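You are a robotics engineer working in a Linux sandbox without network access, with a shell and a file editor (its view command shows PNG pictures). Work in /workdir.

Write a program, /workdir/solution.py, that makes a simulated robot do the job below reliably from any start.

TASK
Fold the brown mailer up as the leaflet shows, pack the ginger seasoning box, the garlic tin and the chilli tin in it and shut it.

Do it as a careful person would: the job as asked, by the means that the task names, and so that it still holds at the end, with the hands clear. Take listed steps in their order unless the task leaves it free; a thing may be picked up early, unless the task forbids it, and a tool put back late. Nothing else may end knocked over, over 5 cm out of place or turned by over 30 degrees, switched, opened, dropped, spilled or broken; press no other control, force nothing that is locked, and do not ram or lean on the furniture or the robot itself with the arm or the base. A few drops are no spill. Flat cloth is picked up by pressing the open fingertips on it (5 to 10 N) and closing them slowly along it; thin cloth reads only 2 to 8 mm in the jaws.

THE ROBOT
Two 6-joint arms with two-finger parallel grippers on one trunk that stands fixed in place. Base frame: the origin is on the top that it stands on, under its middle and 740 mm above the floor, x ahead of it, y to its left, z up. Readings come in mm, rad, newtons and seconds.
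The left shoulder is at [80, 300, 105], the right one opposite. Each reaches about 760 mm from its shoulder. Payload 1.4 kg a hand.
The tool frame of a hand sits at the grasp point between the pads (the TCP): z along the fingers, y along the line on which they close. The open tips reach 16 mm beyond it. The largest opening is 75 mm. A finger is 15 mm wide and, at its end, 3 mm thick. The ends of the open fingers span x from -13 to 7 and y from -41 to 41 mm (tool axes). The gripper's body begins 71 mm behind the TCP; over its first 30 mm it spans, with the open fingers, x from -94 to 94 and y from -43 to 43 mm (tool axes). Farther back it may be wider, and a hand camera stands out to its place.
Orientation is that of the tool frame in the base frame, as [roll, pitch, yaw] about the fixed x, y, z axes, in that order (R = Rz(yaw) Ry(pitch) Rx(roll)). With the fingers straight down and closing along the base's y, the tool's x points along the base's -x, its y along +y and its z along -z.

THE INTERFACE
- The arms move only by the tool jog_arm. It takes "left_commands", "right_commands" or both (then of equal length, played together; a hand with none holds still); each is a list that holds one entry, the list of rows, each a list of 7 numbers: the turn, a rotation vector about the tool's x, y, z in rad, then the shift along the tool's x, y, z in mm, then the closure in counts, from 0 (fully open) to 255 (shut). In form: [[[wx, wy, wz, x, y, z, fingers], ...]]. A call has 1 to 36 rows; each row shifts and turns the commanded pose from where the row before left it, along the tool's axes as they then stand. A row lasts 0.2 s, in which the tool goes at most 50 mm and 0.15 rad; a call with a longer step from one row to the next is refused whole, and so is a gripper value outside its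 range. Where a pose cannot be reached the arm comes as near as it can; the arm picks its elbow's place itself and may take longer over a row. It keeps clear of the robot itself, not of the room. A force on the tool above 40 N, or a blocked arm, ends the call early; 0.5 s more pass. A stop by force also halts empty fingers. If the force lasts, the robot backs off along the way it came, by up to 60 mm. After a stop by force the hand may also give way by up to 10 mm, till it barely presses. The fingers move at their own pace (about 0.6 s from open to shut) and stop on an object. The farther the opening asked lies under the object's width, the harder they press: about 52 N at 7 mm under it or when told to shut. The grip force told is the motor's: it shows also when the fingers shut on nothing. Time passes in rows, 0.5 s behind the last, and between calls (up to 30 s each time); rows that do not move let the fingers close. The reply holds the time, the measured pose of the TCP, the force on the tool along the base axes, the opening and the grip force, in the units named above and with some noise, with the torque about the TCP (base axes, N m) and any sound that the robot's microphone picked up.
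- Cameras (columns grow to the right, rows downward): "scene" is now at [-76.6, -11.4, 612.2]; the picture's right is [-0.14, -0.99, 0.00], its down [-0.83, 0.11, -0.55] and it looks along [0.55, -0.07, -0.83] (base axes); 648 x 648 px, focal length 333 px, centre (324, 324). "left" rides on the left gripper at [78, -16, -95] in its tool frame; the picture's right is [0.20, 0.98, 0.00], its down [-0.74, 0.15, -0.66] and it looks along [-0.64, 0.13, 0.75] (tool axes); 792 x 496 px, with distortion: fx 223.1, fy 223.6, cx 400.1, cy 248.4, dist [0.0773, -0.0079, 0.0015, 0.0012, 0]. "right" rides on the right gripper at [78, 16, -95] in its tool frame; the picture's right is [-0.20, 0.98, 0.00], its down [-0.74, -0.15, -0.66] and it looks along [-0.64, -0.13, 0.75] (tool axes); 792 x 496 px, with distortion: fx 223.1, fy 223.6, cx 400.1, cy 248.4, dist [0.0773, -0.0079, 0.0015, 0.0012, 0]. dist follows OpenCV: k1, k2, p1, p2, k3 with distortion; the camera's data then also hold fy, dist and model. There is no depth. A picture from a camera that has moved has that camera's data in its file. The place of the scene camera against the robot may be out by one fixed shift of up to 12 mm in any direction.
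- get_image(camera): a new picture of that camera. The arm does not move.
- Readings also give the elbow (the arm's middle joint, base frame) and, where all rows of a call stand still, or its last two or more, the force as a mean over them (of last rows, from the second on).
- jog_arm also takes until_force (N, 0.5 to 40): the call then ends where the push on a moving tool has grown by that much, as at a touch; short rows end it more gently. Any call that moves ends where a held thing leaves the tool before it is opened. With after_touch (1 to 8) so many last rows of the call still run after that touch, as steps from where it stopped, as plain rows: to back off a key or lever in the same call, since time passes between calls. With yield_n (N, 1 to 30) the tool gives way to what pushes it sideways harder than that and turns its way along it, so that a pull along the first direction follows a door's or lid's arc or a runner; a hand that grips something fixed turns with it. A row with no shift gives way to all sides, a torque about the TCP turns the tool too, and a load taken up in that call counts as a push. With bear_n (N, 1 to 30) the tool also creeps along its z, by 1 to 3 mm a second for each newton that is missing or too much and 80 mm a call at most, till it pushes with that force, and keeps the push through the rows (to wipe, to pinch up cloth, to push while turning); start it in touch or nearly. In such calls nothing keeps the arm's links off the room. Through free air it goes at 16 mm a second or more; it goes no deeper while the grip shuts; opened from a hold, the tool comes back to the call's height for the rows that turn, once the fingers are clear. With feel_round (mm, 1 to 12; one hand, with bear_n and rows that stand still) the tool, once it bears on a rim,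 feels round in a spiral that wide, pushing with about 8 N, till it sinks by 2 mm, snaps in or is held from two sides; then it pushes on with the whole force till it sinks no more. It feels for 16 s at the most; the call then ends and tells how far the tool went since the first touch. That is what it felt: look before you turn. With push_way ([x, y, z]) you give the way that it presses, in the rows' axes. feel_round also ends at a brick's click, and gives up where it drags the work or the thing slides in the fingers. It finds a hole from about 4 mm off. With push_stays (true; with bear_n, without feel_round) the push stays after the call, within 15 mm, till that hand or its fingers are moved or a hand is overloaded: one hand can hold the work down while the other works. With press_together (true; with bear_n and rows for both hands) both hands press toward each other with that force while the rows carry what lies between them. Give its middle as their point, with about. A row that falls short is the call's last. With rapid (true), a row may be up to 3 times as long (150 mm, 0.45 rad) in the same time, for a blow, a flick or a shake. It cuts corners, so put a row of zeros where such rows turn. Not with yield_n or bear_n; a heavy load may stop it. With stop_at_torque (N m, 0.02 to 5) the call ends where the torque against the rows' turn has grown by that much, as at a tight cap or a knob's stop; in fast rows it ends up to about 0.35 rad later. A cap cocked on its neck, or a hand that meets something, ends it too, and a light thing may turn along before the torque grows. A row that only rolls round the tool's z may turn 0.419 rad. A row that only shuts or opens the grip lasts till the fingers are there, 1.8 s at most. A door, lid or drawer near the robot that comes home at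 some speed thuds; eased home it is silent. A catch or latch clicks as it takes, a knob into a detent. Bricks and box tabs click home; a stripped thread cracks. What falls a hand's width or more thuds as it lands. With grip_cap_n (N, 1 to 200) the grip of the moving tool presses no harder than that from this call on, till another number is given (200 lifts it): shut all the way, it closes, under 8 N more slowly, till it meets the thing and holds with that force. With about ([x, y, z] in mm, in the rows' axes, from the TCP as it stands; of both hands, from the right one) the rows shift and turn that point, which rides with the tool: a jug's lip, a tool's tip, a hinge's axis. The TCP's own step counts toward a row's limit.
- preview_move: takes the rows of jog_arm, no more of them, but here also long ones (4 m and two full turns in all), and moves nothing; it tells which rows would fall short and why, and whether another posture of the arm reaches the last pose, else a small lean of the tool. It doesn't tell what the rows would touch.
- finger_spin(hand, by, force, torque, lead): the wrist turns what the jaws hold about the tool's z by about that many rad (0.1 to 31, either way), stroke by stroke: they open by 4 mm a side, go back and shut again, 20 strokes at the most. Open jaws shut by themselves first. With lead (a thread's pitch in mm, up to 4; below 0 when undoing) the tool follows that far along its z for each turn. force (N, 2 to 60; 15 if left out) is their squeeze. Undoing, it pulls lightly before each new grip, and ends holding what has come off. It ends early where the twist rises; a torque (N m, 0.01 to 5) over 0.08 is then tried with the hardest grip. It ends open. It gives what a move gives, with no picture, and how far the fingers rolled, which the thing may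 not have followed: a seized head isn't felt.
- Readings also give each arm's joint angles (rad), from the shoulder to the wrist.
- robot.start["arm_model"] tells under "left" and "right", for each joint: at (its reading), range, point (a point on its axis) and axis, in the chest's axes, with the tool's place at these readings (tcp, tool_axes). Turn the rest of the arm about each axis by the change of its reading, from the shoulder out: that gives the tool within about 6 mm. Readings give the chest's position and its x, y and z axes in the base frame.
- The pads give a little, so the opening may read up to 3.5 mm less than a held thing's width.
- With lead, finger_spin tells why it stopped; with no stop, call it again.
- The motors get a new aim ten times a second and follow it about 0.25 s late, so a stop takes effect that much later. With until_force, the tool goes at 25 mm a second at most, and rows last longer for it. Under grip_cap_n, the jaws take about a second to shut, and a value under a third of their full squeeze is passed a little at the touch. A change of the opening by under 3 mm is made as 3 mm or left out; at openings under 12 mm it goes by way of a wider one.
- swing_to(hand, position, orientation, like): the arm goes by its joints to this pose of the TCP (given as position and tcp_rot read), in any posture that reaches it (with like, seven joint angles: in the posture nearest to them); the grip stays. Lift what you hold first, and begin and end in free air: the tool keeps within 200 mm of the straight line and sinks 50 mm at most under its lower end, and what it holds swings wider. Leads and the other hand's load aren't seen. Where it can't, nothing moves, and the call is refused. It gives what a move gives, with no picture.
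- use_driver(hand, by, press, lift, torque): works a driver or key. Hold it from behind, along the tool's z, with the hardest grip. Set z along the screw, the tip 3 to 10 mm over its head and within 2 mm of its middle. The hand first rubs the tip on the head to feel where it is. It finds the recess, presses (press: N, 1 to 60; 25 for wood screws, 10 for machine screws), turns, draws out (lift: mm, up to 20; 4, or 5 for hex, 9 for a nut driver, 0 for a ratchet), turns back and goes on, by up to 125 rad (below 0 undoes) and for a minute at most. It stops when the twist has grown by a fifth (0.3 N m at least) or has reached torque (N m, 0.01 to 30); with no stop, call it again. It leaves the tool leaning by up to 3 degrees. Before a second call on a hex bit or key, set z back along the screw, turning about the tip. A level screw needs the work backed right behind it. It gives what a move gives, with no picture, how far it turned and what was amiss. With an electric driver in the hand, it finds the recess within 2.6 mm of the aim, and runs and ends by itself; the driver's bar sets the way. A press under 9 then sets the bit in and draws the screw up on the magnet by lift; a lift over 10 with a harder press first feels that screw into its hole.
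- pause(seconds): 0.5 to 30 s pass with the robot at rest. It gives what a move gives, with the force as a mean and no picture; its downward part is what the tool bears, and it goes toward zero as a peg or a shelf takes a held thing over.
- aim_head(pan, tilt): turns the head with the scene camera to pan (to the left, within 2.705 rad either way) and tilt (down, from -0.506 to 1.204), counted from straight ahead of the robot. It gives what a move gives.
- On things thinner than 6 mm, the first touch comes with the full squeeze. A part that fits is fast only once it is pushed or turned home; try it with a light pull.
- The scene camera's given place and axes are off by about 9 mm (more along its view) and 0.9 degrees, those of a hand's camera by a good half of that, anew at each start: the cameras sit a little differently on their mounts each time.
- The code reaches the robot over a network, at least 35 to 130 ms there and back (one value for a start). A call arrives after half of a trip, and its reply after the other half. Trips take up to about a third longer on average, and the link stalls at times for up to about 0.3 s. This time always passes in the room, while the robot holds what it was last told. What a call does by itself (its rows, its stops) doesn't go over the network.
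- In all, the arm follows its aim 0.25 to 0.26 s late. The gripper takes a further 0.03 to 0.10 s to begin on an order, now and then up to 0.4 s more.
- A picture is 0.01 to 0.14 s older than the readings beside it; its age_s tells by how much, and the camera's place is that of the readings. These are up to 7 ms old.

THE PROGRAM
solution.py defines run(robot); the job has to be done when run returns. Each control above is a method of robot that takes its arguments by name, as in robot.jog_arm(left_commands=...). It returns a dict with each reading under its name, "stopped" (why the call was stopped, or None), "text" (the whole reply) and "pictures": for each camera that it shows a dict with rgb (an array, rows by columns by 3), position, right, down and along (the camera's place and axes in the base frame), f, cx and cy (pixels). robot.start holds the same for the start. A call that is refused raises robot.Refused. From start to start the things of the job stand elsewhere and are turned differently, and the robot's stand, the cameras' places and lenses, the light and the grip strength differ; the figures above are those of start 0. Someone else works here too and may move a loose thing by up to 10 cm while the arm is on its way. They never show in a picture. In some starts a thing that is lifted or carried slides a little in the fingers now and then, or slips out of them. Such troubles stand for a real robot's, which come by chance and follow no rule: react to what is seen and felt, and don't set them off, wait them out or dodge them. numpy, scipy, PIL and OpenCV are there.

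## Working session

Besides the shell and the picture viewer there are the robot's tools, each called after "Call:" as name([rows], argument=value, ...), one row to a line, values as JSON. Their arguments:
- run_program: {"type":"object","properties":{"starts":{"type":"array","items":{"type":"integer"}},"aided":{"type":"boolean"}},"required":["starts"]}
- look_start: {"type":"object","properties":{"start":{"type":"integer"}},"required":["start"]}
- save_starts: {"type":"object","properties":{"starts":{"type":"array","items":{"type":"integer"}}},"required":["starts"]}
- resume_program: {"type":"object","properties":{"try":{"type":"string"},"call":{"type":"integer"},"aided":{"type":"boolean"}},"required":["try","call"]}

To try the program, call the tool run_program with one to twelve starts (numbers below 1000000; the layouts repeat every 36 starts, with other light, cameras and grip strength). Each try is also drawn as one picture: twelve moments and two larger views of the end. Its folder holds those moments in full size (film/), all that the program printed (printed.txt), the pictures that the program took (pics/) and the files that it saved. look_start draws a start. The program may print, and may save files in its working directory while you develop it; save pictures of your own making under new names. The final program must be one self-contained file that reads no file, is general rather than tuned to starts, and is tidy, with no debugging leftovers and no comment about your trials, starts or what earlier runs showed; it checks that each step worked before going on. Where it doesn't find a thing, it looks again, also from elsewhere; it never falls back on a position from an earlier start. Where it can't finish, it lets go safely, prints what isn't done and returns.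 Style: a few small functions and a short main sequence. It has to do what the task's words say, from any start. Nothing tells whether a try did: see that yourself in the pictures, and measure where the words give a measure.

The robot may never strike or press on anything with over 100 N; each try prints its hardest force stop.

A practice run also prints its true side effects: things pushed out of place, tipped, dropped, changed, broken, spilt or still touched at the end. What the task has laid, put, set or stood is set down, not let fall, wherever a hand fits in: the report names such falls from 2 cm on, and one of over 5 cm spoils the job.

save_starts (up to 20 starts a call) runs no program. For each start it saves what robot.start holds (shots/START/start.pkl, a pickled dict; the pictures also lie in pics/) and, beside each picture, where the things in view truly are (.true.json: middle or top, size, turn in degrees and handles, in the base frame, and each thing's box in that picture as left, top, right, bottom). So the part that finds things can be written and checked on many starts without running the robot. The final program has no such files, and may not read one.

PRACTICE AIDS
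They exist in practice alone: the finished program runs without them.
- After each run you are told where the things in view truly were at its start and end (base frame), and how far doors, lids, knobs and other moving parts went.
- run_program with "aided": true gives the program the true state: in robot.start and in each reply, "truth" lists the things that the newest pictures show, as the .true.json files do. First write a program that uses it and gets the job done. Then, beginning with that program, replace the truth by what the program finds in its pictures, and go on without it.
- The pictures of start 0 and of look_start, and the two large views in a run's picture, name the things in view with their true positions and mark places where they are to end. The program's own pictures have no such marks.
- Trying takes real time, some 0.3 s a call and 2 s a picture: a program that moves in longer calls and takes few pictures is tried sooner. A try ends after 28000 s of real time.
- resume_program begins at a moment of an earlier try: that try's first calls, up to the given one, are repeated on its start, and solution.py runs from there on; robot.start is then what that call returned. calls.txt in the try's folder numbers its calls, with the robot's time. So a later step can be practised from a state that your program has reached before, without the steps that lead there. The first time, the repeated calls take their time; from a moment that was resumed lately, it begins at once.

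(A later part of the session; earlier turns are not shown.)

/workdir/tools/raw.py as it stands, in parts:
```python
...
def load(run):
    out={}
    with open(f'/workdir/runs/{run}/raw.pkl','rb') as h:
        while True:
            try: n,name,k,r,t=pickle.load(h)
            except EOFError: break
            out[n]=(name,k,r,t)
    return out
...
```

```bash
cd /workdir && cat src/g_main.py src/z_dev.py; echo ------; cat dev.py; echo ------; cat spy.py
```

```text
# ---------------------------------------------------------------- the job

class Site:
    """Where the mailer is worked on, and where the board lay at first."""

    x = y = least = overhang = home = None

    def at(self, y):
        """A state with the front wall toward the robot, kept far enough from the wall for the right elbow."""
        return vec(self.x, max(y, self.least), 180)


def work(rig, box, hand, skill, crease, likely, least, *others):
    """Lets a hand work on a crease until a look shows it folded far enough."""
    for _ in range(3):
        start = box[crease]
        try:
            skill(rig, box, hand)
        except Failed as why:
            print(f'Trying the {crease} again:', why)
            withdraw(rig, hand)
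        stand_by(rig, box, hand)
        look(rig, box, {crease: (min(start, 0) - 10, likely, likely + 25), **dict(others)}, hand)
        if box[crease] >= least:
            return
    raise Failed(f'the {crease} will not fold')


def get_ready(rig):
    """Finds the blank and learns the robot's errors on it."""
    rig.park(*HANDS)
    for aim in ((300, 0), (300, 0), (250, 200), (250, -200), (200, 0)):
        rig.aim_head(aim)
        view = rig.view('scene')
        box = rig.box = find_blank(view)
        if box:
            rig.aim_head((300, 0))
            rig.wall = find_table_end(rig.view('scene')) - 4
            if calibrate(rig, box, HANDS if box.state[1] < -40 else ['left']):
                return box
    raise Failed('the blank is not found')


def shift_board(rig, place):
    for _ in range(4):
        drag_board(rig, place)
        if np.linalg.norm(rig.board.middle - place) < 16:
            return
    raise Failed('the board will not slide')


def make_room(rig, box, site):
    """Settles on a place for folding, with the lid over the table's edge, and draws the board out of the way."""
    edge = find_table_edge(rig.view('scene'))
    seek_board(rig, seek(rig, 'garlic')[0])
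    site.home = rig.board
    if rig.board.right_end < 180:
        shift_board(rig, vec(min(315, edge - 52), rig.board.middle[1] + 192 - rig.board.right_end, BOARD_TOP))
    site.x, site.y = min(278, edge - 68), np.clip(rig.board.right_end - 260, -80, -15)
    site.least = rig.wall + 430
    site.overhang = vec(max(edge - 100, 242), *site.at(site.y)[1:])
    rig.park('left')


def lay_out(rig, box, site):
    """Raises the front wall, and takes the blank by it to the place for folding."""
    hand = 'left' if box.state[1] > -40 else 'right'
    look(rig, box, {})
    for _ in range(9):
        if box['front'] > 43:
            break
        lever(rig, box, hand, 'front', sorted(((-45, 0), (45, 0)), key=lambda spot: box.at(56, spot[0], 0)[0]), (45, 35))
        look(rig, box, {'front': (0, box['front'] + 18, 80)}, hand)
    else:
        raise Failed('the front wall will not rise')
    for _ in range(8):
        off = box.state[:3] - site.overhang
        if np.hypot(*off[:2]) > 14 or abs((off[2] + 180) % 360 - 180) > 4:
            carry(rig, box, hand, site.overhang + (-5, 0, 0))
            look(rig, box, {'front': (30, box['front'], 80)}, hand)
            continue
        box.state[2] %= 360
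        rig.park(*HANDS)
        if calibrate(rig, box, HANDS, 5):
            return
        look(rig, box, {})
    raise Failed('the blank does not get to the place for folding')


def raise_walls(rig, box, site):
    """Raises the back wall and folds the four ears in."""
    for hand in HANDS:
        work(rig, box, hand, crease_inner, 'inner' + SIGN[hand], 20, 10)
    ears = [('back ear' + sign, (-45, -28, 5)) for sign in '+-']
    work(rig, box, 'left', lambda *_: fold_back(rig, box), 'back', 92, 78, ('lid', (-20, -6, 10)), *ears)
    for hand in ('right', 'left'):
        grip_front(rig, box, OTHER[hand], 78, site.at(site.y))
        work(rig, box, hand, fold_front_ear, 'front ear' + SIGN[hand], 89, 65)
        work(rig, box, hand, fold_back_ear, 'back ear' + SIGN[hand], 84, 62, ('back', (60, 77, 100)))
        if hand == 'right':
            release_front(rig, box, 'left', 64)


def roll_sides(rig, box, site):
    """Rolls both side walls over the ears, till their tabs click. The right hand holds the front wall already."""
    for hand in HANDS:
        if hand == 'left':
            slide_front(rig, box, 'right', 89, site.at(np.clip(rig.board.right_end - 320, -130, site.y)))
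        else:
            grip_front(rig, box, 'left', 89, site.at(np.clip(rig.board.right_end - 230, -40, 0)))
        if box['back'] < 85:
            work(rig, box, hand, raise_back, 'back', 91, 84)
        clicked, sign = roll_side(rig, box, hand), SIGN[hand]
        stand_by(rig, box, hand)
        box.state = box.bent({'top' + sign: 88, 'inner' + sign: 92, 'front ear' + sign: 90, 'back ear' + sign: 90}).state
        look(rig, box, {'outer' + sign: (0, 90, 100)}, hand)
        if not clicked or box['outer' + sign] < 80:
            raise Failed(f'the {hand} side wall does not stay')
        release_front(rig, box, OTHER[hand], 88)


def pack(rig, box, site):
    for name in GOODS:
        last = rig.board.middle
        for _ in range(4):
            found = seek(rig, name, last)
            last = found[0]
            if pick(rig, name, found) and put(rig, box, name):
                break
            rig.move({'left': [(*backed(rig.arms['left'].goal, 40, Z)[:2], OPEN)]}, grip_cap_n=200)
        else:
            raise Failed(f'the {name} cannot be packed')
        stand_by(rig, box, 'left')
        look(rig, box, {})


def fold_flaps(rig, box, site):
    """Folds the lid's tuck flap and wings."""
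    grip_front(rig, box, 'left', 89, site.at(45))
    work(rig, box, 'right', fold_tuck, 'tuck', 71, 55)
    work(rig, box, 'right', fold_wing, 'wing+', 94, 84)
    release_front(rig, box, 'left', 89)
    grip_front(rig, box, 'right', 89, (site.x - 5, -35, 180))
    work(rig, box, 'left', fold_wing, 'wing-', 94, 84)
    slide_front(rig, box, 'right', 89, (site.x - 8, 30, 180))
    release_front(rig, box, 'right', 89)


def shut(rig, box, site):
    """Shuts the lid with the wings and the tuck flap inside."""
    holder = hold_rim(rig, box, 'right')
    look(rig, box, {})
    work(rig, box, 'left', press_lid, 'lid', 48, 30)
    work(rig, box, 'left', tuck_in, 'lid', 88, 82, ('tuck', (55, 90, 100)))
    let_go(rig, 'right', holder)
    stand_by(rig, box, 'right')


def tidy(rig, box, site):
    """Draws the board back to where it lay."""
    if rig.board is not site.home:
        in_the_way = box.cloud()[:, 1].max() - site.home.right_end
        if in_the_way > 0:
            push_right(rig, box, in_the_way)
        seek_board(rig, rig.board.middle)
        shift_board(rig, site.home.middle + 18 * unit(rig.board.middle - site.home.middle))


def run(robot):
    rig, site = Rig(robot), Site()
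    try:
        box = get_ready(rig)
        for step in (make_room, lay_out, raise_walls, roll_sides, pack, fold_flaps, shut, tidy):
            step(rig, box, site)
        print('The mailer is folded, packed and shut.')
    except (Failed, robot.Refused) as why:
        print('Not done:', why)

def I(v): return '('+','.join(str(int(round(x))) for x in v)+')'
------
from spy import *
def roll(rig, box, hand, raising, astrides):
    s, arm = -SIDE[hand], rig.arms[hand]
    out, back = outward(box, hand), box.way(-1, 0, 0)
    def at(v, h, tilt, opening=SHUT, push=(0, 0)):
        R = turn(np.cross(-out, Z), tilt) @ lean(back, np.interp(v, (80, 135, 195), (20, 16, 0)), -back)
        point = box.at(4, s * v, h)
        goal = tip_at(point + corner(R), R, opening, -np.sign(R[:, 1] @ out))
        return arm.pressing(goal, -push[0] * out - push[1] * Z, point)
    def astride(angle, radius, outer_v, outer_h, push):
        v, h = 98 - radius * np.sin(np.radians(angle)), 65 + radius * np.cos(np.radians(angle))
        return at(v, h, np.degrees(np.arctan2(h - outer_h, outer_v - v)), np.hypot(outer_v - v, h - outer_h), push)
    def jaws(u, h, slant, opening, v=95, press=0):
        R = lean(back, slant, -back)
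        return arm.pressing(tip_at(box.at(u, s * v, h) + corner(R), R, opening), -press * Z, box.at(20, s * 95, 66))
    def polar(a,r,tilt=50,opening=SHUT): return at(98 + r * np.cos(np.radians(a)), r * np.sin(np.radians(a)), tilt, opening, (min(a / 50,1), 0))
    def steps(gs,pace,hold=0):
        for g in gs: rig.move({hand:[g]},pace,hold=hold*(g is gs[-1])); rig.view('scene'); rig.say('   ',)
    wedge = rig.choose(hand, ([at(239, 70, tilt), at(239, 7, tilt), at(212, 7, tilt)] for tilt in (55, 50, 45)))
    rig.swing({hand: wedge[0]})
    rig.reach(hand, wedge[1:2], 2)
    rig.loud=False
    steps(wedge[2:],12)
    steps([polar(*p) for p in raising],15)
    steps([astride(*p) for p in astrides],8,SET)
    rig.loud=True
    heard = rig.clicks
    rig.move({hand: [jaws(4, 28, 20, 42, 83), jaws(4, 20, 20, 30, 89), jaws(4, 20, 20, 13)]}, 5, hold=2)
    rig.move({hand: [jaws(4, 22, 20, 22), jaws(-20, 22, 35, 22), jaws(-43, 24, 48, 22)]}, 8)
    rig.move({hand: [jaws(-43, 22, 48, SHUT)]}, hold=3)
    rig.move({hand: [jaws(-43, 22, 48, SHUT)]}, hold=2, grip_cap_n=9)
    for press in (12,14,16):
        rig.move({hand: [jaws(-43, 14, 48, SHUT), jaws(-43, 13, 48, SHUT, press=press)]}, 4, hold=3)
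        rig.move({hand: [jaws(-43, 13, 48, 16, press=press)]}, hold=2, grip_cap_n=200)
        if rig.clicks > heard: break
        rig.move({hand: [jaws(-43, 13, 48, SHUT, press=press)]}, hold=5, grip_cap_n=15)
        rig.say('clicks',rig.clicks-heard)
    rig.leave(hand, [jaws(-43, 24, 48, 16),jaws(-43, 24, 48, 30), jaws(-20, 100, 40, 30)], 15, grip_cap_n=200)
    rig.say('clicks',rig.clicks-heard)
OLD=[(12, 100), (25, 98), (38, 97), (50, 96),(67,95.5,50,44),(89,94,50,50)], [(25, 29, 112, 56, (2, 0)),(50, 30, 107, 52, (3, 2)),(75, 32, 105, 50, (2, 3)),(100, 34, 104, 48, (1, 4)),(125, 36, 104, 42, (0, 4)),(140, 40, 104, 36, (0, 3))]
NEW=[(10, 115, 55), (22, 115,58), (34, 112,60), (42, 96,58),(50,78,55),(66,79,50,36),(84,82,50,40)], [(25, 22, 112, 56, (3, 0)),(50, 25, 107, 52, (3, 2)),(75, 28, 105, 50, (2, 3)),(100, 32, 104, 48, (1, 4)),(125, 36, 104, 42, (0, 4)),(140, 40, 104, 36, (0, 3))]
def test(robot,variant,mark='/workdir/runs/050_start95/mark_roll_sides.pkl'):
    rig=begin(robot,mark); instrument(rig); box,site=rig.box,rig.site
    slide_front(rig, box, 'right', 89, site.at(np.clip(rig.board.right_end - 320, -130, site.y)))
    lib.work(rig, box, 'left', raise_back, 'back', 91, 84)
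    roll(rig,box,'left',*variant); stand_by(rig,box,'left'); rig.view('scene'); rig.say('END')
def tilted(rig,box,holder,deg):
    out=outward(box,OTHER[holder]); p,R,o=on_front(rig,holder,box,89,SHUT); pivot=box.middle-98*out; A=turn(np.cross(out,Z),deg)
    return pivot+A@(p-pivot),A@R,o
def test2(robot,variant,mark='/workdir/runs/050_start95/mark_roll_sides.pkl'):
    rig=begin(robot,mark); instrument(rig); box,site=rig.box,rig.site
    slide_front(rig, box, 'right', 89, site.at(np.clip(rig.board.right_end - 320, -130, site.y)))
    lib.work(rig, box, 'left', raise_back, 'back', 91, 84)
    for deg in(0,7):
        rig.move({'right':[tilted(rig,box,'right',deg)]},8,hold=1); rig.view('scene')
        rig.say('TILT',deg,{k:v['centre'] for k,v in rig.robot.truth.items() if 'inner' in k or 'outer' in k})
    rig.move({'right':[tilted(rig,box,'right',0),on_front(rig,'right',box,89,SHUT,10)]},8,hold=1); rig.view('scene'); rig.say('LEVEL')
    roll(rig,box,'left',*variant); stand_by(rig,box,'left'); rig.view('scene'); rig.say('END')
------
"""Development harness: logs every call, keeps pictures with their arm states, checkpoints."""
import os, sys, pickle, time, traceback, copy
import lib
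from lib import *
np.set_printoptions(precision=1,suppress=True,linewidth=220)
import re
_m=re.search(r'start(\d+)',os.getcwd()); START=int(_m.group(1)) if _m else -1
def I(v): return '('+','.join(str(int(round(x))) for x in v)+')'
TN={'front wall':'front','back wall':'back','lid':'lid','tuck flap':'tuck'}
for s,n in(('right','+'),('left','-')):
    TN.update({s+' front ear':'front ear'+n,s+' back ear':'back ear'+n,s+' outer wall':'outer'+n,s+' wall top':'top'+n,s+' inner wall':'inner'+n,s+' lid wing':'wing'+n,s+' wing':'wing'+n})
SH={n:(''.join(w[0] for w in n.rstrip('+-').split()) if 'ear' in n else n.rstrip('+-')[:2])+(n[-1] if n[-1] in '+-' else '') for n in NAMES}
class Spy:
    def __init__(s,robot):
        s.robot=robot; s.start=robot.start; s.Refused=robot.Refused; s.n=0; s.truth={}; s.fresh=set(); s.raw=open('raw.pkl','ab'); s.rig=None; s.clock=0; s.f=open('log.txt','a'); s.note(s.start); s.t0=time.time()
    def note(s,r):
        if r.get('truth') is not None:
            s.fresh={TN.get(t['name'].replace('brown mailer ','')) for t in r['truth']}
            for t in r['truth']: s.truth[t['name'].replace('brown mailer ','')]=t
        s.clock=r.get('clock',s.clock)
    def __getattr__(s,name):
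        def call(**k):
            r=getattr(s.robot,name)(**k); s.n+=1; s.note(r)
            pickle.dump((s.n,name,k,{a:b for a,b in r.items() if a!='pictures'},{h:(a.told,a.aim) for h,a in s.rig.arms.items()} if s.rig else None),s.raw); s.raw.flush()
            extra=[l[:150] for l in r['text'].split('\n') if l and not l.startswith(('clock','left_','right_','chest','head pan')) and 'joints allow' not in l and 'stops so far' not in l and 'as much as was asked' not in l and 'picture' not in l.lower()[:40] and not l.startswith('stopped in')]
            if extra and name!='get_image' and not r['text'].startswith('every') and 'joint 6' not in r['text']: s.log('   TEXT',extra)
            return r
        return call
    def log(s,*a): print(*a,file=s.f,flush=True)
    def true_state(s):
        b=s.truth.get('brown mailer'); st=np.zeros(19)
        if b: st[:3]=*b['centre'][:2],b['yaw']-90
        for n,t in s.truth.items():
            if n in TN and 'now' in t: st[2+NAMES.index(TN[n])]=t['now']
        return st
    def ang(s):
        b=s.truth.get('brown mailer')
        if not b: return ''
        return f"T{I(b['centre'])}{(b['yaw']-90)%360:.0f}"+(f" t{b['tilt']}" if b['tilt'] else '')+' '+show(s.true_state(),s.fresh)
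def show(st,fresh=NAMES): return ' '.join(f"{SH[n]}{'=' if n in fresh else '?'}{a:.0f}" for n,a in zip(NAMES[1:],st[3:]) if abs(a)>1.4)
class DRig(Rig):
    tag=''; loud=True
    def play(s,plans,**k):
        goal={h:s.arms[h].pose(p[-1][0])[0] for h,p in plans.items()}
        r=Rig.play(s,plans,**k)
        if s.loud or r:
            o=f"#{s.robot.n} {s.tag}"
            for h in plans:
                a=s.arms[h]; p,R=a.pose(); o+=f" {h[0].upper()}{I(p+R[:,2]*TIP)} e{I(p-goal[h])} F{I(a.force)} g{a.gap:.0f}"
            s.robot.log(o,'STOP '+r[:60] if r else '','|',s.robot.ang())
        return r
    def view(s,camera):
        v=Rig.view(s,camera); os.makedirs('v',exist_ok=True)
        w=copy.copy(v); w.light=w.brown=None; w.rgb=cv2.imencode('.png',v.rgb)[1]; w.hidden=cv2.imencode('.png',v.hidden)[1]
        w.truth=s.robot.true_state(); w.all=dict(s.robot.truth); w.camera=camera; w.tag=s.tag; w.arms=copy.deepcopy(s.arms); w.box=copy.deepcopy(getattr(s,'box',None))
        pickle.dump(w,open(f'v/{s.robot.n:04d}.pkl','wb'))
        return v
    def say(s,*a): s.robot.log(f'#{s.robot.n} t={s.robot.clock:.0f}',*a,'|',s.robot.ang())
    def mark(s,name):
        d={k:v for k,v in s.__dict__.items() if k not in('robot','move')}
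        pickle.dump((d,s.robot.n,s.robot.truth),open(f'mark_{name}.pkl','wb')); s.say('MARK',name)
def load_view(f):
    w=pickle.load(open(f,'rb')); hid=cv2.imdecode(w.hidden,0)
    v=View(dict(rgb=cv2.imdecode(w.rgb,1),f=w.f[0],fy=w.f[1],cx=w.centre[0],cy=w.centre[1],dist=w.lens),w.place,w.axes,w.arms.values())
    for k in('truth','all','camera','tag','arms','box'): setattr(v,k,getattr(w,k))
    return v
def begin(robot,mark=None):
    spy=Spy(robot)
    if mark:
        d,n,truth=pickle.load(open(mark,'rb')); rig=DRig.__new__(DRig); rig.__dict__.update(d); rig.robot=spy; spy.n=n; spy.truth={**truth,**spy.truth}
    else: rig=DRig(spy)
    spy.rig=rig
    return rig
def guarded(f):
    def run(robot):
        try: f(robot)
        except Exception: print(traceback.format_exc()[-700:])
    return run
def draw(view,state,k=1,mask=.0):
    im=(view.rgb*(1-mask*view.hidden[...,None])).astype(np.uint8); im=cv2.resize(im,None,fx=k,fy=k,interpolation=cv2.INTER_CUBIC)
    if state is not None:
        _,_,px,_,oc=outline(view,state)
        for p,o in zip(px,oc): cv2.circle(im,tuple(np.int32(((p+.5)*k-.5)*16).tolist()),14,(0,80,255) if o else (255,0,0),-1,cv2.LINE_AA,4)
    return im
def resume(robot,mark):
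    rig=begin(robot,mark)
    for a in rig.arms.values():
        if not hasattr(a,'trim'): a.trim=np.zeros(6)
        if not hasattr(a,'slack'): a.slack=False
    rig.clicks=0
    if not hasattr(rig,'off'):
        rig.off=rig.box.state[:3]-rig.robot.true_state()[:3]; rig.off[2]=(rig.off[2]+180)%360-180
        if getattr(lib,'DRY',0): rig.off*=0
    if getattr(lib,'DRY',0):
        for h,a in rig.arms.items(): robot.P[h]=[*a.told,a.opening]
    return rig
def sync(rig,box,cam='scene'):
    if cam: rig.view(cam)
    if getattr(lib,'DRY',0): return True
    box.state[:]=rig.robot.true_state(); box.state[:3]+=rig.off; box.state[2]%=360
    return True
def stepwise(rig,pics=()):
    mv=DRig.move; n=[0]
    def move(paths,pace=30,**k):
        (h,gs),=paths.items()
        for x in gs:
            r=mv(rig,{h:[x]},pace,**(k if x is gs[-1] else {a:b for a,b in k.items() if a!='hold'})); n[0]+=1
            if n[0] in pics: rig.view('scene')
        return r
    rig.move=move

STAGES='make_room lay_out raise_walls roll_sides pack fold_flaps shut tidy'.split()
def instrument(rig):
    """tags every skill and logs what the looks give against the truth"""
    def wrap(name):
        f=getattr(lib,name)
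        def g(*a,**k):
            old,loud=rig.tag,rig.loud; rig.tag=name; rig.loud=loud and name not in('calibrate','stand_by','look_down')
            try: r=f(*a,**k)
            finally: rig.tag,rig.loud=old,loud
            if name=='calibrate': rig.say('CAL',rig.box.state[:3],*[a.error for a in rig.arms.values()],rig.scene_error[0],len(rig.sightings))
            if name=='put': rig.view('left')
            if name in('pick','put','roll_side'): rig.say('RESULT',name,r,things(rig))
            return r
        setattr(lib,name,g)
    for n in 'calibrate withdraw lever carry fold_back grip_front slide_front release_front fold_front_ear fold_back_ear raise_back roll_side fold_tuck fold_wing hold_rim tuck_in press_lid pick put drag_board look_down stand_by push_right'.split():
        if hasattr(lib,n): wrap(n)
    m=lib.measure
    def measure(views,box,doubts,shift=25):
        st,share=m(views,box,doubts,shift); T=rig.robot.true_state(); d=st-T; d[2]=(d[2]+180)%360-180
        rig.say(f'LOOK s{shift} {share:.2f} d{I(d[:3])}',' '.join(f'{SH[n]}:{a:.0f}/{t:.0f}' for n,a,t in zip(NAMES[1:],st[3:],T[3:]) if n in doubts or abs(a-t)>6))
        return st,share
    lib.measure=measure
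    for n in('find_goods','find_board','find_table_edge'):
        def g(*a,f=getattr(lib,n),n=n):
            r=f(*a); rig.robot.log(f'#{rig.robot.n} FIND',n,a[1] if n=='find_goods' else '',(I(r[0]),round(r[1])) if isinstance(r,tuple) else r,things(rig)); return r
        setattr(lib,n,g)
def things(rig): return ' '.join(f"{k[:2] if 'board' not in k else 'B'}{I(v['centre'])}{v['yaw']:.0f}"+(f"t{v['tilt']}" if v['tilt'] else '') for k,v in rig.robot.truth.items() if any(w in k for w in('ginger','garlic','chilli','board')))
def job(robot,marks=None,last='tidy'):
    """the whole job, or from a stage's mark on: marks = {start: (try, stage)}"""
    first=marks[START][1] if marks and START in marks else None
    rig=begin(robot,f'/workdir/runs/{marks[START][0]}/mark_{first}.pkl' if first else None); instrument(rig)
    try:
        if not first: rig.site=Site(); rig.tag='ready'; lib.get_ready(rig)
        for name in STAGES[STAGES.index(first or STAGES[0]):STAGES.index(last)+1]:
            rig.tag=name; rig.mark(name); getattr(lib,name)(rig,rig.box,rig.site)
        rig.mark('end'); print('DONE',round(rig.robot.clock))
    except (Failed,robot.Refused) as why: print('FAILED',rig.tag,rig.robot.n,why); rig.say('FAILED',why); rig.mark('failed')
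    except Exception: print(traceback.format_exc()[-500:]); rig.say('CRASH',traceback.format_exc())
```

```bash
cd /workdir && cat src/d_view.py; echo -----; cat tools/kin.py; cat tools/kall.sh; cat /tmp/c96.py
```

```text
# ---------------------------------------------------------------- seeing

FINGER = np.array([(8, -1, 18), (8, 5, 18), (-15, -1, 10), (9, 1, -70), (9, 28, -70), (9, 27, -50),
                   (-70, 1, -55), (-70, 27, -55)], float)
BODY = np.array([(x, y, z) for x in (-90, 8) for y in (-50, 50) for z in (-110, -60)], float)
MAST = np.array([(-z / 4, 0, z, 55 if z < 40 else 30) for z in range(0, 400, 25)], float)


class View:
    """A picture with its camera's pose, and a mask of what the robot itself hides in it."""

    def __init__(self, picture, place, axes, arms=()):
        self.rgb, self.place, self.axes = picture['rgb'], place, axes
        self.f = vec(picture['f'], picture.get('fy', picture['f']))
        self.centre = vec(picture['cx'], picture['cy'])
        self.lens = picture.get('dist', np.zeros(5))
        smooth = cv2.GaussianBlur(self.rgb.astype(np.float32), (0, 0), 0.7)
        self.light = np.log(smooth.sum(2) + 30)
        brown = smooth[..., 0] - smooth[..., 2]
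        self.brown = brown / max(np.percentile(brown, 95), 25)
        self.hidden = np.zeros(self.rgb.shape[:2], np.uint8)
        self.hide(np.vstack([MAST] + [arm.balls(arm.q, arm.gap) * (1, 1, 1, 1.1) for arm in arms]), arms)

    def project(self, points, place=None, axes=None):
        local = (points - (self.place if place is None else place)) @ (self.axes if axes is None else axes).T
        x, y = (local[..., i] / np.maximum(local[..., 2], 1e-3) for i in (0, 1))
        k1, k2, p1, p2, _ = self.lens
        r2 = np.minimum(x * x + y * y, 5.0)
        k = 1 + k1 * r2 + k2 * r2 * r2
        return np.stack([x * k + 2 * p1 * x * y + p2 * (r2 + 2 * x * x),
                         y * k + p1 * (r2 + 2 * y * y) + 2 * p2 * x * y], -1).clip(-9, 9) * self.f + self.centre

    def hide(self, balls, arms):
        shapes = [vec(*middle) + radius * unit(np.array([(x, y, z) for x in (-1, 0, 1) for y in (-1, 0, 1)
                                                   for z in (-1, 0, 1)], float))
                  for *middle, radius in balls if np.linalg.norm(self.place - middle) > 150]
        for arm in arms:
            p, R = arm.pose()
            shapes += [p + part @ R.T for part in
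                       (BODY, *((FINGER + Y * arm.gap / 2) * (1, s, 1) for s in (1, -1)))]
        for corners in shapes:
            if ((corners - self.place) @ self.axes[2]).min() > 5:
                cv2.fillConvexPoly(self.hidden, cv2.convexHull(np.int32(self.project(corners))), 1)
        self.hidden = cv2.dilate(self.hidden, np.ones((7, 7)))

    def shows(self, points, pixels):
        inside = ((pixels > 3) & (pixels < vec(*self.hidden.shape[::-1]) - 4)).all(-1)
        return (inside & ((points - self.place) @ self.axes[2] > 20)
                & (self.sample(self.hidden, pixels, 0) == 0))

    @staticmethod
    def sample(image, pixels, order=1):
        return map_coordinates(image, [pixels[..., 1], pixels[..., 0]], order=order, mode='nearest')


def outline(view, state, chosen=slice(None)):
    """The box's visible edges in a view: panel, flat place, pixel, outward normal, and card behind or not."""
    poses = Rs, ts = panel_poses(state)
    panel, crease = EDGE_PANEL[chosen], EDGE_CREASE[chosen]
    R = Rs[panel]
    place, tangent, normal = (np.einsum('nij,nj->ni', R, a[chosen])
                              for a in (EDGE_PLACE, EDGE_TANGENT, EDGE_NORMAL))
    place += ts[panel]
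    sight = unit(view.place - place)
    facing, side = (sight * R[:, :, 2]).sum(1), (sight * normal).sum(1)
    flat = EDGE_PLACE[chosen] - Z * (CARD / 2 * np.sign(facing * side))[:, None]
    edge = np.einsum('nij,nj->ni', R, flat) + ts[panel]
    across = unit(np.cross(tangent, sight))
    across *= np.sign((across * normal).sum(1, keepdims=True) + 1e-9)
    pixel = view.project(edge)
    along = unit(view.project(edge + 0.5 * tangent) - pixel)[:, ::-1] * (1, -1)
    along *= np.sign(((view.project(edge + 0.5 * across) - pixel) * along).sum(1, keepdims=True) + 1e-9)
    distance = np.linalg.norm(view.place - place, axis=1)
    beyond = card_along(poses, view.place, edge + 2.5 * across, panel)
    seen = (view.shows(edge, pixel) & ((card_along(poses, view.place, edge - across, panel) - 1) * distance > -4)
            & (abs(beyond - 1) * distance > 6) & (abs((tangent * sight).sum(1)) < 0.95)
            & (~crease | (state[2 + panel] > 30)))
    return panel[seen], flat[seen], pixel[seen], along[seen], np.isfinite(beyond)[seen]


def edge_strength(view, pixel, normal, on_card, reach):
    """How much the picture looks like an edge of the card at each step along the normals."""
    steps = np.arange(-reach - 1, reach + 1.01, 0.5)
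    at = pixel[:, None] + steps[:, None] * normal[:, None]
    brown, light = view.sample(view.brown, at), view.sample(view.light, at)
    strength = np.where(on_card[:, None], 2 * abs(light[:, :-4] - light[:, 4:]), brown[:, :-4] - brown[:, 4:])
    return steps[2:-2], strength * (view.sample(view.hidden, at[:, 2:-2], 0) == 0)


def match_edges(view, state, reach):
    """Visible edge points with the pixel at which the picture shows them, and how many were looked for."""
    panel, flat, pixel, normal, on_card = outline(view, state)
    steps, strength = edge_strength(view, pixel, normal, on_card, reach)
    best = np.clip((strength * np.exp(-0.8 * (steps / reach) ** 2)).argmax(1), 1, len(steps) - 2)
    a, b, c = (strength[np.arange(len(best)), best + k] for k in (-1, 0, 1))
    offset = steps[best] + 0.5 * np.clip(0.5 * (a - c) / (a - 2 * b + c - 1e-6), -1, 1)
    found = b > 0.12
    return panel[found], flat[found], (pixel + offset[:, None] * normal)[found], normal[found], len(found)


def fit(views, state, spread, camera_spreads, reaches):
    """Fits the box's state and each camera's pose to the edges in the views.

    The spreads tell how far each may be off. Gives the state and the share of edge points that match."""
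    free = np.flatnonzero(spread)
    poses = [(view.place, view.axes) for view in views]
    scale = np.r_[spread[free], np.repeat(camera_spreads, 3)]
    x, start = np.zeros(len(scale)), state.copy()

    def unpack(x):
        now = start.copy()
        now[free] += x[:len(free)]
        return now, [(place + d[:3], axes @ rot(np.radians(d[3:])))
                     for (place, axes), d in zip(poses, x[len(free):].reshape(-1, 6))]

    def residuals(x):
        now, cameras = unpack(x)
        Rs, ts = panel_poses(now)
        return np.concatenate([x / scale] + [
            0.5 * ((view.project(np.einsum('nij,nj->ni', Rs[panel], flat) + ts[panel], *camera) - pixel)
                   * normal).sum(1)
            for view, camera, (panel, flat, pixel, normal, _) in zip(views, cameras, matches)])

    for reach in reaches:
        matches = [match_edges(view, state, reach) for view in views]
        x = solve(residuals, x, (reach / 4, max(reach / 12, 0.3)), slice(len(x), None))
        state, cameras = unpack(x)
        for view, camera in zip(views, cameras):
            view.place, view.axes = camera
    good = np.sum(abs(residuals(x)[len(x):]) < 0.6)
    return state, good / max(sum(m[4] for m in matches), 1), good


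def search_place(view, state, shift, swivel):
    """Slides and turns the box's silhouette to where it best parts brown from what is not brown."""
    panel, flat, _, normal, on_card = outline(view, state)
    (Rs, ts), middle, across = panel_poses(state), vec(*state[:2], 0), (1.5 + shift / 50) * normal[~on_card]
    points = (np.einsum('nij,nj->ni', Rs[panel], flat) + ts[panel] - middle)[~on_card]
    steps = np.linspace(-shift, shift, 2 * int(1.5 * shift ** 0.5) + 1)
    offsets, found = np.array([(x, y, 0) for x in steps for y in steps]), []
    for angle in np.linspace(-swivel, swivel, 11):
        at = view.project(points @ turn(Z, angle).T + middle + offsets[:, None])
        step = (view.sample(view.brown, at - across) - view.sample(view.brown, at + across)).clip(-0.3, 0.5)
        score = (step * (view.sample(view.hidden, at, 0) == 0)).sum(1)
        found.append((score.max(), *offsets[score.argmax(), :2], angle))
    return state + np.r_[max(found)[1:], np.zeros(16)]


def edge_score(views, state):
    """How well the box's edges, in a state, lie on edges in the views."""
    strengths = [edge_strength(view, *outline(view, state)[2:], 1)[1].max(1) for view in views]
    return (np.concatenate(strengths).clip(0, 0.35) - 0.17).sum()


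def measure(views, box, doubts, shift=25):
    """The box's state in the views (the scene first), and the share of its edges that are found.

    The doubts give the range of angles in which a crease is sought afresh; all others are taken as near."""
    spread = np.r_[15, 15, 5, np.full(16, 2.5)]
    spread[[2 + NAMES.index(name) for name in doubts]] = 10
    cameras = [(0.3, 0.05)] + [(1, 0.25)] * (len(views) - 1)
    box = box.bent({})
    for reaches in ((6, 4), (3, 2.5)):
        if reaches[0] > 3:
            box.state = search_place(views[0], box.state, shift, 5 + shift / 4)
        for name, (low, high) in doubts.items():
            angles, expected = np.arange(low, high + 1, 3), box[name]
            box[name] = max(angles, key=lambda a: edge_score(views, box.bent({name: a}).state) - abs(a - expected) / 300)
        box.state, share, _ = fit(views, box.state, spread, cameras, reaches)
    return box.state, share


def table_map(view, height, step=5.0, area=((-200, 620), (-700, 760))):
    """The picture laid on a level plane: the points, their colours and whether each is in sight."""
    x, y = np.meshgrid(*(np.arange(*span, step) for span in area), indexing='ij')
    points = np.dstack([x, y, 0 * x + height])
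    pixels = view.project(points)
    colours = cv2.remap(view.rgb, *np.float32(pixels).transpose(2, 0, 1), cv2.INTER_LINEAR)
    return points, np.float32(colours), view.shows(points, pixels)


def warmth(colours):
    return (colours[..., 0] - colours[..., 2]) / (colours.sum(-1) + 20)


def best_placing(evidence, points, shape, headings):
    """Lays a shape (a square mask about its origin) over a map: best score, place and heading."""
    found, middle = [], (len(shape) - 1) / 2
    for degrees in headings:
        turned = cv2.warpAffine(shape, cv2.getRotationMatrix2D((middle, middle), degrees, 1), shape.shape)
        ring = cv2.dilate(turned, np.ones((9, 9))) - turned
        kernel = turned / turned.sum() - ring / ring.sum()
        score = cv2.filter2D(evidence, -1, kernel, borderType=cv2.BORDER_CONSTANT)
        found.append((score.max(), *points.reshape(-1, 3)[score.argmax(), :2], degrees))
    return max(found)


def fit_blank(view, state):
    """The blank's state near a given one, for a scene camera whose own place is in doubt, and how well it fits."""
    return fit([view], state, np.r_[60, 60, 20, np.zeros(16)], (9, 0.9), (10, 6, 4, 3))[:2]


def find_blank(view):
    """The flat blank in a picture of the scene camera, or None."""
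    points, colours, seen = table_map(view, CARD)
    warm = warmth(colours)
    warm -= np.median(warm[seen & (abs(points[..., 0] - 150) < 150)].clip(max=np.percentile(warm[seen], 40)))
    shape = np.float32(np.pad(LABELS >= 0, ((25, 176), (75, 76)))[::5, ::5])
    evidence = np.float32((np.clip(warm / 0.15, 0, 1) - 0.5) * seen)
    _, *placing = best_placing(evidence, points, shape, range(-180, 180, 4))
    box = Box(*placing)
    box.state, share = fit_blank(view, box.state)
    return box if share > 0.6 else None


def find_table_edge(view):
    """The x of the table's front edge, where its grey gives way to the warmer floor."""
    points, colours, seen = table_map(view, 0, 2.0)
    warm = np.where(seen & (abs(points[..., 1] + 30) < 420), warmth(colours), np.nan)
    rows = np.flatnonzero(abs(points[:, 0, 0] - 400) < 130)
    steps = [np.nanmedian(warm[i + 1:i + 6].mean(0) - warm[i - 5:i].mean(0)) for i in rows]
    return points[rows[np.nanargmax(steps)], 0, 0]


def find_table_end(view):
    """The y of the table's right end, where its grey gives way to a paler wall; far off if none shows."""
    points, colours, seen = table_map(view, 0, 2.0, ((140, 320), (-700, -340)))
    pale, warm = np.log(colours.sum(-1) + 20), warmth(colours)
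    fair = seen[:, :-6] & seen[:, 6:] & (warm[:, 6:] < warm[:, :-6] + 0.03)
    steps = np.percentile(fair * (pale[:, :-6] - pale[:, 6:]), 70, axis=0)
    return points[0, steps.argmax() + 3, 1] if steps.max() > 0.2 else -700.0


def tinted(colours, hues, least):
    hue, saturation, value = cv2.split(cv2.cvtColor(colours / 255, cv2.COLOR_RGB2HSV))
    return ((hue - hues[0]) % 360 < hues[1] - hues[0]) & (saturation > least) & (value > 0.15)


def find_goods(view, name, floor=BOARD_TOP):
    """Where one of the goods stands on a floor of some height, and the heading of its length; or None."""
    goods, step = GOODS[name], 2.0
    points, colours, seen = table_map(view, floor + 12, step, ((-80, 470), (-400, 760)))
    mask = cv2.morphologyEx(np.uint8(tinted(colours, goods.hues, goods.saturation) & seen), cv2.MORPH_CLOSE, np.ones((7, 7)))
    found = []
    for contour in cv2.findContours(mask, cv2.RETR_EXTERNAL, cv2.CHAIN_APPROX_NONE)[0]:
        hull = cv2.convexHull(contour)[:, 0]
        if len(hull) > 3 and cv2.dilate(np.uint8(~seen), np.ones((3, 3)))[hull[:, 1], hull[:, 0]].mean() < 0.1:
            flat = np.float32(points[hull[:, 1], hull[:, 0], :2])
            middle, sides, angle = cv2.minAreaRect(flat)
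            misfit = abs(vec(*sorted(sides)) - 3 - (goods.width, goods.length)).max()
            found.append((misfit, *middle, angle + 90 * (sides[1] > sides[0])))
    if found and min(found)[0] < 14:
        _, x, y, angle = min(found)
        return vec(x, y, floor), angle
    return None


def find_board(view, near):
    """The middle of the white board near a point and the heading of its length, by its edges; or None."""
    points, colours, seen = table_map(view, BOARD_TOP, 3.0, near[:2, None] + (-300, 300))
    plain = cv2.erode(np.float32(seen & (np.ptp(colours, axis=-1) < 0.4 * colours.max(-1))), np.ones((5, 5)))
    slopes = np.float32(np.gradient(cv2.GaussianBlur(np.log(colours.min(-1) + 10), (0, 0), 1)))
    slopes *= plain / (np.hypot(*slopes) + 0.03)
    found = []
    for degrees in range(0, 180, 2):
        corners = cv2.convexHull(np.int32(((BOARD_CORNERS @ turn(Z, degrees).T)[:, 1::-1] / 3 + 55) * 16))
        shape = cv2.fillConvexPoly(np.zeros((111, 111), np.uint8), corners, 255, cv2.LINE_AA, 4)
        rim = np.float32(np.gradient(shape / 255))
        score = sum(cv2.filter2D(a, -1, b, borderType=cv2.BORDER_CONSTANT) for a, b in zip(slopes, rim))
        score *= (np.linalg.norm(points - near, axis=-1) < 130) / np.hypot(*rim).sum()
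        found.append((score.max(), score.argmax(), degrees))
    score, index, degrees = max(found)
    return Board(points.reshape(-1, 3)[index], degrees) if score > 0.38 else None
-----
"""whole job on an ideal robot with ideal vision: kin.py layouts...  (records the swept poses)"""
import sys,os,pickle,time,traceback
sys.path.insert(0,'/workdir'); sys.path.insert(0,'/workdir/sim')
import lib
from lib import *
import selfcol
np.set_printoptions(precision=1,suppress=True,linewidth=200)
L=pickle.load(open('/workdir/sim/layouts.pkl','rb'))
from types import SimpleNamespace
W=SimpleNamespace()
ENDS={23:-416,7:-416,3:-452,33:-464,20:-564,21:-664}
class Fake:
    class Refused(Exception): pass
    def __init__(s,S):
        s.start=pickle.load(open(f'/workdir/shots/{S}/start.pkl','rb')); s.t=0; s.n=0
        s.P={h:[np.array(s.start[h+'_position']),Rotation.from_euler('xyz',s.start[h+'_tcp_rot']).as_matrix(),75] for h in HANDS}
    def out(s,text=''):
        r=dict(text=text,stopped=None,clock=s.t); s.n+=1
        for h,(p,R,g) in s.P.items():
            r[h+'_position']=list(p); r[h+'_tcp_rot']=list(Rotation.from_matrix(R).as_euler('xyz')); r[h+'_wrist_force']=[0,0,0]; r[h+'_joint angles']=[0]*7
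            r[h+'_finger_gap']=max(g,49 if h=='left' and W.tag[-1] in('pick','put') else 58 if W.tag[-1]=='lever' else 0)
        return r
    def jog_arm(s,**k):
        s.t+=0.7; R={h:k.get(h+'_commands',[[]])[0] for h in HANDS}
        for i in range(max(map(len,R.values()))):
            s.t+=.2
            for h in HANDS:
                if not R[h]: continue
                row=R[h][i]; assert np.linalg.norm(row[:3])<0.15 and np.linalg.norm(row[3:6])<50,('long row',row)
                p,A,g=s.P[h]; p=p+A@row[3:6]; A=A@rot(row[:3]); g=75*(1-row[6]/255); s.P[h]=[p,A,g]
                W.poses.append((W.tag[1:],h,p,A,g,W.rig.box.state.copy() if W.rig.box else None))
                if i%2==0:
                    b=selfcol.body_gap(h,p,A)
                    if b<W.worst.get((W.tag[-1],h),8): W.worst[W.tag[-1],h]=b
            if i%2==0:
                b=selfcol.hand_gap(s.P['left'][:2],s.P['right'][:2])
                if b<W.worst.get((W.tag[-1],'both'),8): W.worst[W.tag[-1],'both']=b; W.at=I(s.P['left'][0])+I(s.P['right'][0])
        return s.out('click' if W.tag[-1]=='roll_side' else '')
    def preview_move(s,**k): s.n+=1; return selfcol.preview(s.P,k)
    def __getattr__(s,n): return lambda **k:s.out()
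def tagged(name):
    f=getattr(lib,name)
    def g(*a,**k):
        W.tag=W.tag+(name,); old=W.tag[:-1]
        if name=='drag_board': W.shift=W.shift+a[1]-W.rig.board.middle
        r=f(*a,**k); W.tag=old
        if name=='drag_board': pass
        return r
    setattr(lib,name,g)
for n in 'get_ready make_room lay_out raise_walls roll_sides pack fold_flaps shut tidy calibrate lever carry fold_back grip_front slide_front release_front fold_front_ear fold_back_ear raise_back roll_side fold_tuck fold_wing crease_inner hold_rim tuck_in press_lid pick put drag_board push_right hold let_go look_down stand_by'.split():
    if hasattr(lib,n): tagged(n)
def thing(n): return [x for k,x in W.T.items() if n in k][0]
def view(s,c): W.rig=s; s.robot.n+=1; W.pics+=1; return SimpleNamespace(camera=c,place=np.zeros(3),axes=np.eye(3))
Rig.view=view
_init=Rig.__init__
def init(s,r): _init(s,r); W.rig=s
Rig.__init__=init
lib.fit=lambda views,state,*a:(state.copy(),1,300)
def adjust(rig,box):
    for a,e in zip(rig.arms.values(),W.err): a.set_error(e)
    return 0
lib.adjust=adjust
def measure(views,box,doubts,*a):
    b=box.bent({}); b.state[:3]+=W.rnd.normal(0,(2,2,.8))
    if b['back']>60 and b['lid']<20: b['lid']=W.rnd.uniform(-16,-5)
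    return b.state,1
lib.measure=measure
lib.find_table_end=lambda v:ENDS.get(W.S,-700 if W.T['brown mailer']['centre'][1]<0 else -450)
lib.find_blank=lambda v:Box(*W.T['brown mailer']['centre'][:2],(W.T['brown mailer']['yaw']+90)%360-180)
lib.find_table_edge=lambda v:min((335,385,435),key=lambda e:abs(e-W.edge))
def goods(v,n,floor=8):
    p=vec(*thing(n)['centre'][:2],0)+W.shift+floor*Z
    return None if v.camera=='scene' and p[1]>400 else (p,thing('ginger')['yaw'])
lib.find_goods=goods
lib.find_board=lambda v,near:Board(vec(*thing('garlic')['centre'][:2],8)+W.shift,thing('ginger')['yaw']+90)
_can=Rig.can
def can(s,hand,goals,margin=0.04,avoid=None,by=-3):
    r=_can(s,hand,goals,margin,avoid,by)
    if r: W.why=[]
    if r: pass
    else:
        q,room=zip(*(s.arms[hand].joints(p,R) for p,R,_ in goals)); i=int(np.argmin(room)); g=s.gaps(hand,[(a,b[2]) for a,b in zip(q,goals)],avoid or [s.board])
        W.why=W.why+[f"room {room[i]:.2f}@{i}/{len(goals)} q{I(np.degrees(q[i]))} p{I(goals[i][0])}" if room[i]<=margin else f'gap {g.min():.0f}@{g.argmin()}' if g.min()<=by else 'self']
    return r
Rig.can=can
def go(S):
    W.why=[]; W.at=''
    W.rnd=np.random.default_rng(S); S%=36; W.S=S; W.err=W.rnd.normal(0,[.6]*3+[3]*3+[2]*3+[0]*6,(2,15)); W.T=L[S]['T']; W.edge=L[S]['edge']; W.tag=('',); W.shift=np.zeros(3); W.poses=[]; W.worst={}; W.pics=0
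    f=Fake(S); t=time.time(); print(S,end=' ')
    try: lib.run(f)
    except Exception: print(traceback.format_exc()[-900:])
    print('   ',W.tag[1:],'sim',round(f.t),'calls',f.n,'pics',W.pics,'cpu',round(time.time()-t),{k:round(v) for k,v in W.worst.items() if v<3},W.at if min(W.worst.values(),default=9)<3 else '',*W.why[:int(os.environ.get("N",4))],flush=True)
if __name__=='__main__':
    for S in sys.argv[1:]:
        go(int(S)); pickle.dump(W.poses,open(f'/tmp/poses{S}.pkl','wb'))
#!/bin/bash
# kall.sh FIRST LAST : kinematic dry runs, failures and near misses only
cd /workdir; (python3 tools/kin.py $(seq $1 2 $2) > /tmp/k1 2>&1 &  python3 tools/kin.py $(seq $(($1+1)) 2 $2) > /tmp/k2 2>&1; wait)
cat /tmp/k1 /tmp/k2 | paste - - | sed -E 's/The mailer is folded.*shut.\s+\(\)/ok/; s/sim [0-9]+ calls.*cpu [0-9]+//' | grep -vE '^[0-9]+ ok +\{\} *$' | cut -c1-${W:-330}; echo "ok: $(cat /tmp/k1 /tmp/k2 | grep -c 'is folded')"
import sys; sys.path.insert(0,'/workdir')
from spy import *
import glob
for f in sorted(glob.glob('/workdir/runs/050_start96/v/*.pkl'))[:19]:
    v=load_view(f)
    if v.camera=='scene':
        b=find_blank(v); print(f[-8:-4],'scene',None if b is None else b.state[:3],v.truth[:3]); box=b if v.box is None else v.box
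    else:
        p=v.place.copy(); _,share,m=fit([v],v.box.state,np.zeros(19),(20,5),(30,25,15,15,8,4,2.5)); print(f[-8:-4],v.camera,round(share,2),m,v.place-p)
```

```bash
cd /workdir && cat tools/l.sh; grep -h "grip_front\|slide_front" runs/050_start*/log.txt | grep -oE " g[0-9]+ " | sort | uniq -c | sort -k1nr | head -5
python3 - <<'E'
import pickle,glob,numpy as np,re
def calls(d):
    f=open(d+'/raw.pkl','rb')
    while True:
        try: yield pickle.load(f)
        except EOFError: return
hold=[];empty=[]
for d in sorted(glob.glob('runs/050_start*')):
    tags={}
    for l in open(d+'/log.txt'):
        m=re.match(r'#(\d+) (\w+) ([LR])\(',l)
        if m: tags[int(m[1])]=(m[2],m[3])
    h=[];e=[]
    for n,name,k,r,_ in calls(d):
        if n in tags and name=='jog_arm':
            t,s=tags[n]; hand='left' if s=='L' else 'right'
            if t=='slide_front': h.append(r[hand+'_finger_gap'])
            if t=='fold_back_ear': e.append(r[hand+'_finger_gap'])
        if 'click' in r['text']: print(d[-2:],n,[l for l in r['text'].split('\n') if 'click' in l][0][:110])
    print(d[-7:],h,'empty',e)
E
grep -h " hold \| fold_back R" runs/050_start*/log.txt | cut -c1-70 | grep -E "F\([-0-9]+,[-0-9]+,[0-9]{2}\)|STOP" | head -20
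```

```text
#!/bin/bash
# l.sh RUN_START [from-pattern] [to-pattern] : compact log
f=$(ls -d /workdir/runs/0${1%_*}_start${1#*_} 2>/dev/null || ls -d /workdir/runs/${1%_*}_start${1#*_})/log.txt
grep -v TEXT $f | sed -n "/${2:-.}/,/${3:-NEVER}/p" | sed -E 's/ (fe|be|ou|to|in)[+-][=?](8[6-9]|9[0-3])//g; s/ (fr|ba)[=?](89|90|91)//g' | cut -c1-${W:-190}
     62  g40 
     52  g2 
     40  g3 
      6  g0 
tart102 [2.4, 2.4, 2.4, 2.4, 2.4, 2.4] empty [0.0, 0.0, 0.0, 0.0, 0.0, 0.0, 0.0, 0.0]
start72 [2.7, 2.7, 0.0, 0.0] empty [0.0, 0.0, 0.0, 0.0, 0.0, 0.0, 0.0, 0.0, 0.0]
start75 [2.1, 2.1, 2.4, 2.4, 2.4, 2.4] empty [0.0, 0.0, 0.0, 0.0, 0.0, 0.0]
start79 [2.3, 2.3, 2.7, 2.7, 2.7, 2.7] empty [0.0, 0.0, 0.0, 0.0, 0.0, 0.0]
start80 [2.6, 2.6, 0.0, 0.0] empty [0.0, 0.0, 0.0]
start83 [2.6, 2.6, 2.6, 2.6, 2.6, 2.6] empty [0.0, 0.0, 0.0, 0.0, 0.0, 0.0]
88 359 heard: click, click
start88 [2.5, 2.5, 2.5, 2.5, 2.5, 2.5, 2.5, 2.5] empty [0.0, 0.0, 0.0, 0.0, 0.0, 0.0]
89 394 heard: click, click
start89 [2.6, 2.6, 2.6, 2.6, 2.6, 2.6, 2.6, 2.6] empty [0.0, 0.0, 0.0, 0.0, 0.0, 0.0]
start93 [2.4, 2.4, 2.7, 2.7, 2.7, 2.7] empty [0.0, 0.0, 0.0, 0.0, 0.0, 0.0]
start95 [2.4, 2.4, 2.4, 2.4, 2.4, 2.4] empty [0.0, 0.0, 0.0, 0.0, 0.0, 0.0]
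start96 [2.4, 2.4, 2.6, 2.6, 2.6, 2.6] empty [0.0, 0.0, 0.0, 0.0, 0.0, 0.0]
start98 [2.0, 2.0, 2.2, 2.2, 2.2, 2.2] empty [0.0, 0.0, 0.0, 0.0, 0.0, 0.0]
#226 fold_back R(263,-109,2) e(27,27,28) F(-4,-3,22) g0 STOP out of re
#245 fold_back R(310,-123,-2) e(29,21,24) F(-11,-8,32) g0  | T(342,-93
#201 fold_back R(264,-53,-1) e(23,30,26) F(-4,-6,24) g0  | T(291,-23,2
#211 fold_back R(311,-5,-2) e(26,27,27) F(-4,-6,24) g0  | T(337,27,2)1
#257 fold_back R(270,-99,-1) e(27,25,25) F(-11,-10,35) g0  | T(303,-92
#196 fold_back R(312,-14,-2) e(26,28,27) F(-5,-5,24) g0  | T(339,17,2)
#239 fold_back R(221,-56,-1) e(23,28,24) F(-7,-9,29) g0  | T(247,-71,2
#230 fold_back R(255,-110,12) e(-5,-7,-1) F(0,0,-1) g0 STOP stopped in
#231 fold_back R(260,-102,3) e(31,32,29) F(-1,0,18) g0  | T(294,-66,2)
#263 fold_back R(251,-116,3) e(32,32,28) F(0,1,18) g0  | T(273,-88,2)1
#204 fold_back R(265,-64,-1) e(25,28,25) F(-5,-6,26) g0  | T(292,-33,2
#203 fold_back R(211,13,-1) e(12,32,23) F(-6,-4,24) g0  | T(241,0,2)18
#428 fold_back R(264,-105,-3) e(27,22,23) F(-6,-8,29) g0  | T(293,-75,
#204 fold_back R(259,-32,2) e(24,37,28) F(-3,-1,20) g0  | T(286,-6,2)1
```

```bash
cd /workdir && grep -l "RESULT put" runs/*/log.txt | tail -20; ls runs | sed 's/_.*//' | uniq -c | tail -22 | tr '\n' ' '; du -sh runs; df -h /workdir | tail -1
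```

```text
runs/048_start42/log.txt
runs/048_start56/log.txt
runs/048_start57/log.txt
runs/048_start63/log.txt
runs/048_start69/log.txt
      1 031       1 032       1 033       1 034       1 035       1 036       1 037       1 038       1 039       1 040       1 041       1 042       1 043       1 044       1 045      12 046       1 047      12 048       1 049      12 050       1 051       1 052 3.8G	runs
/dev/vda        252G  5.6G   76G   7% /
```

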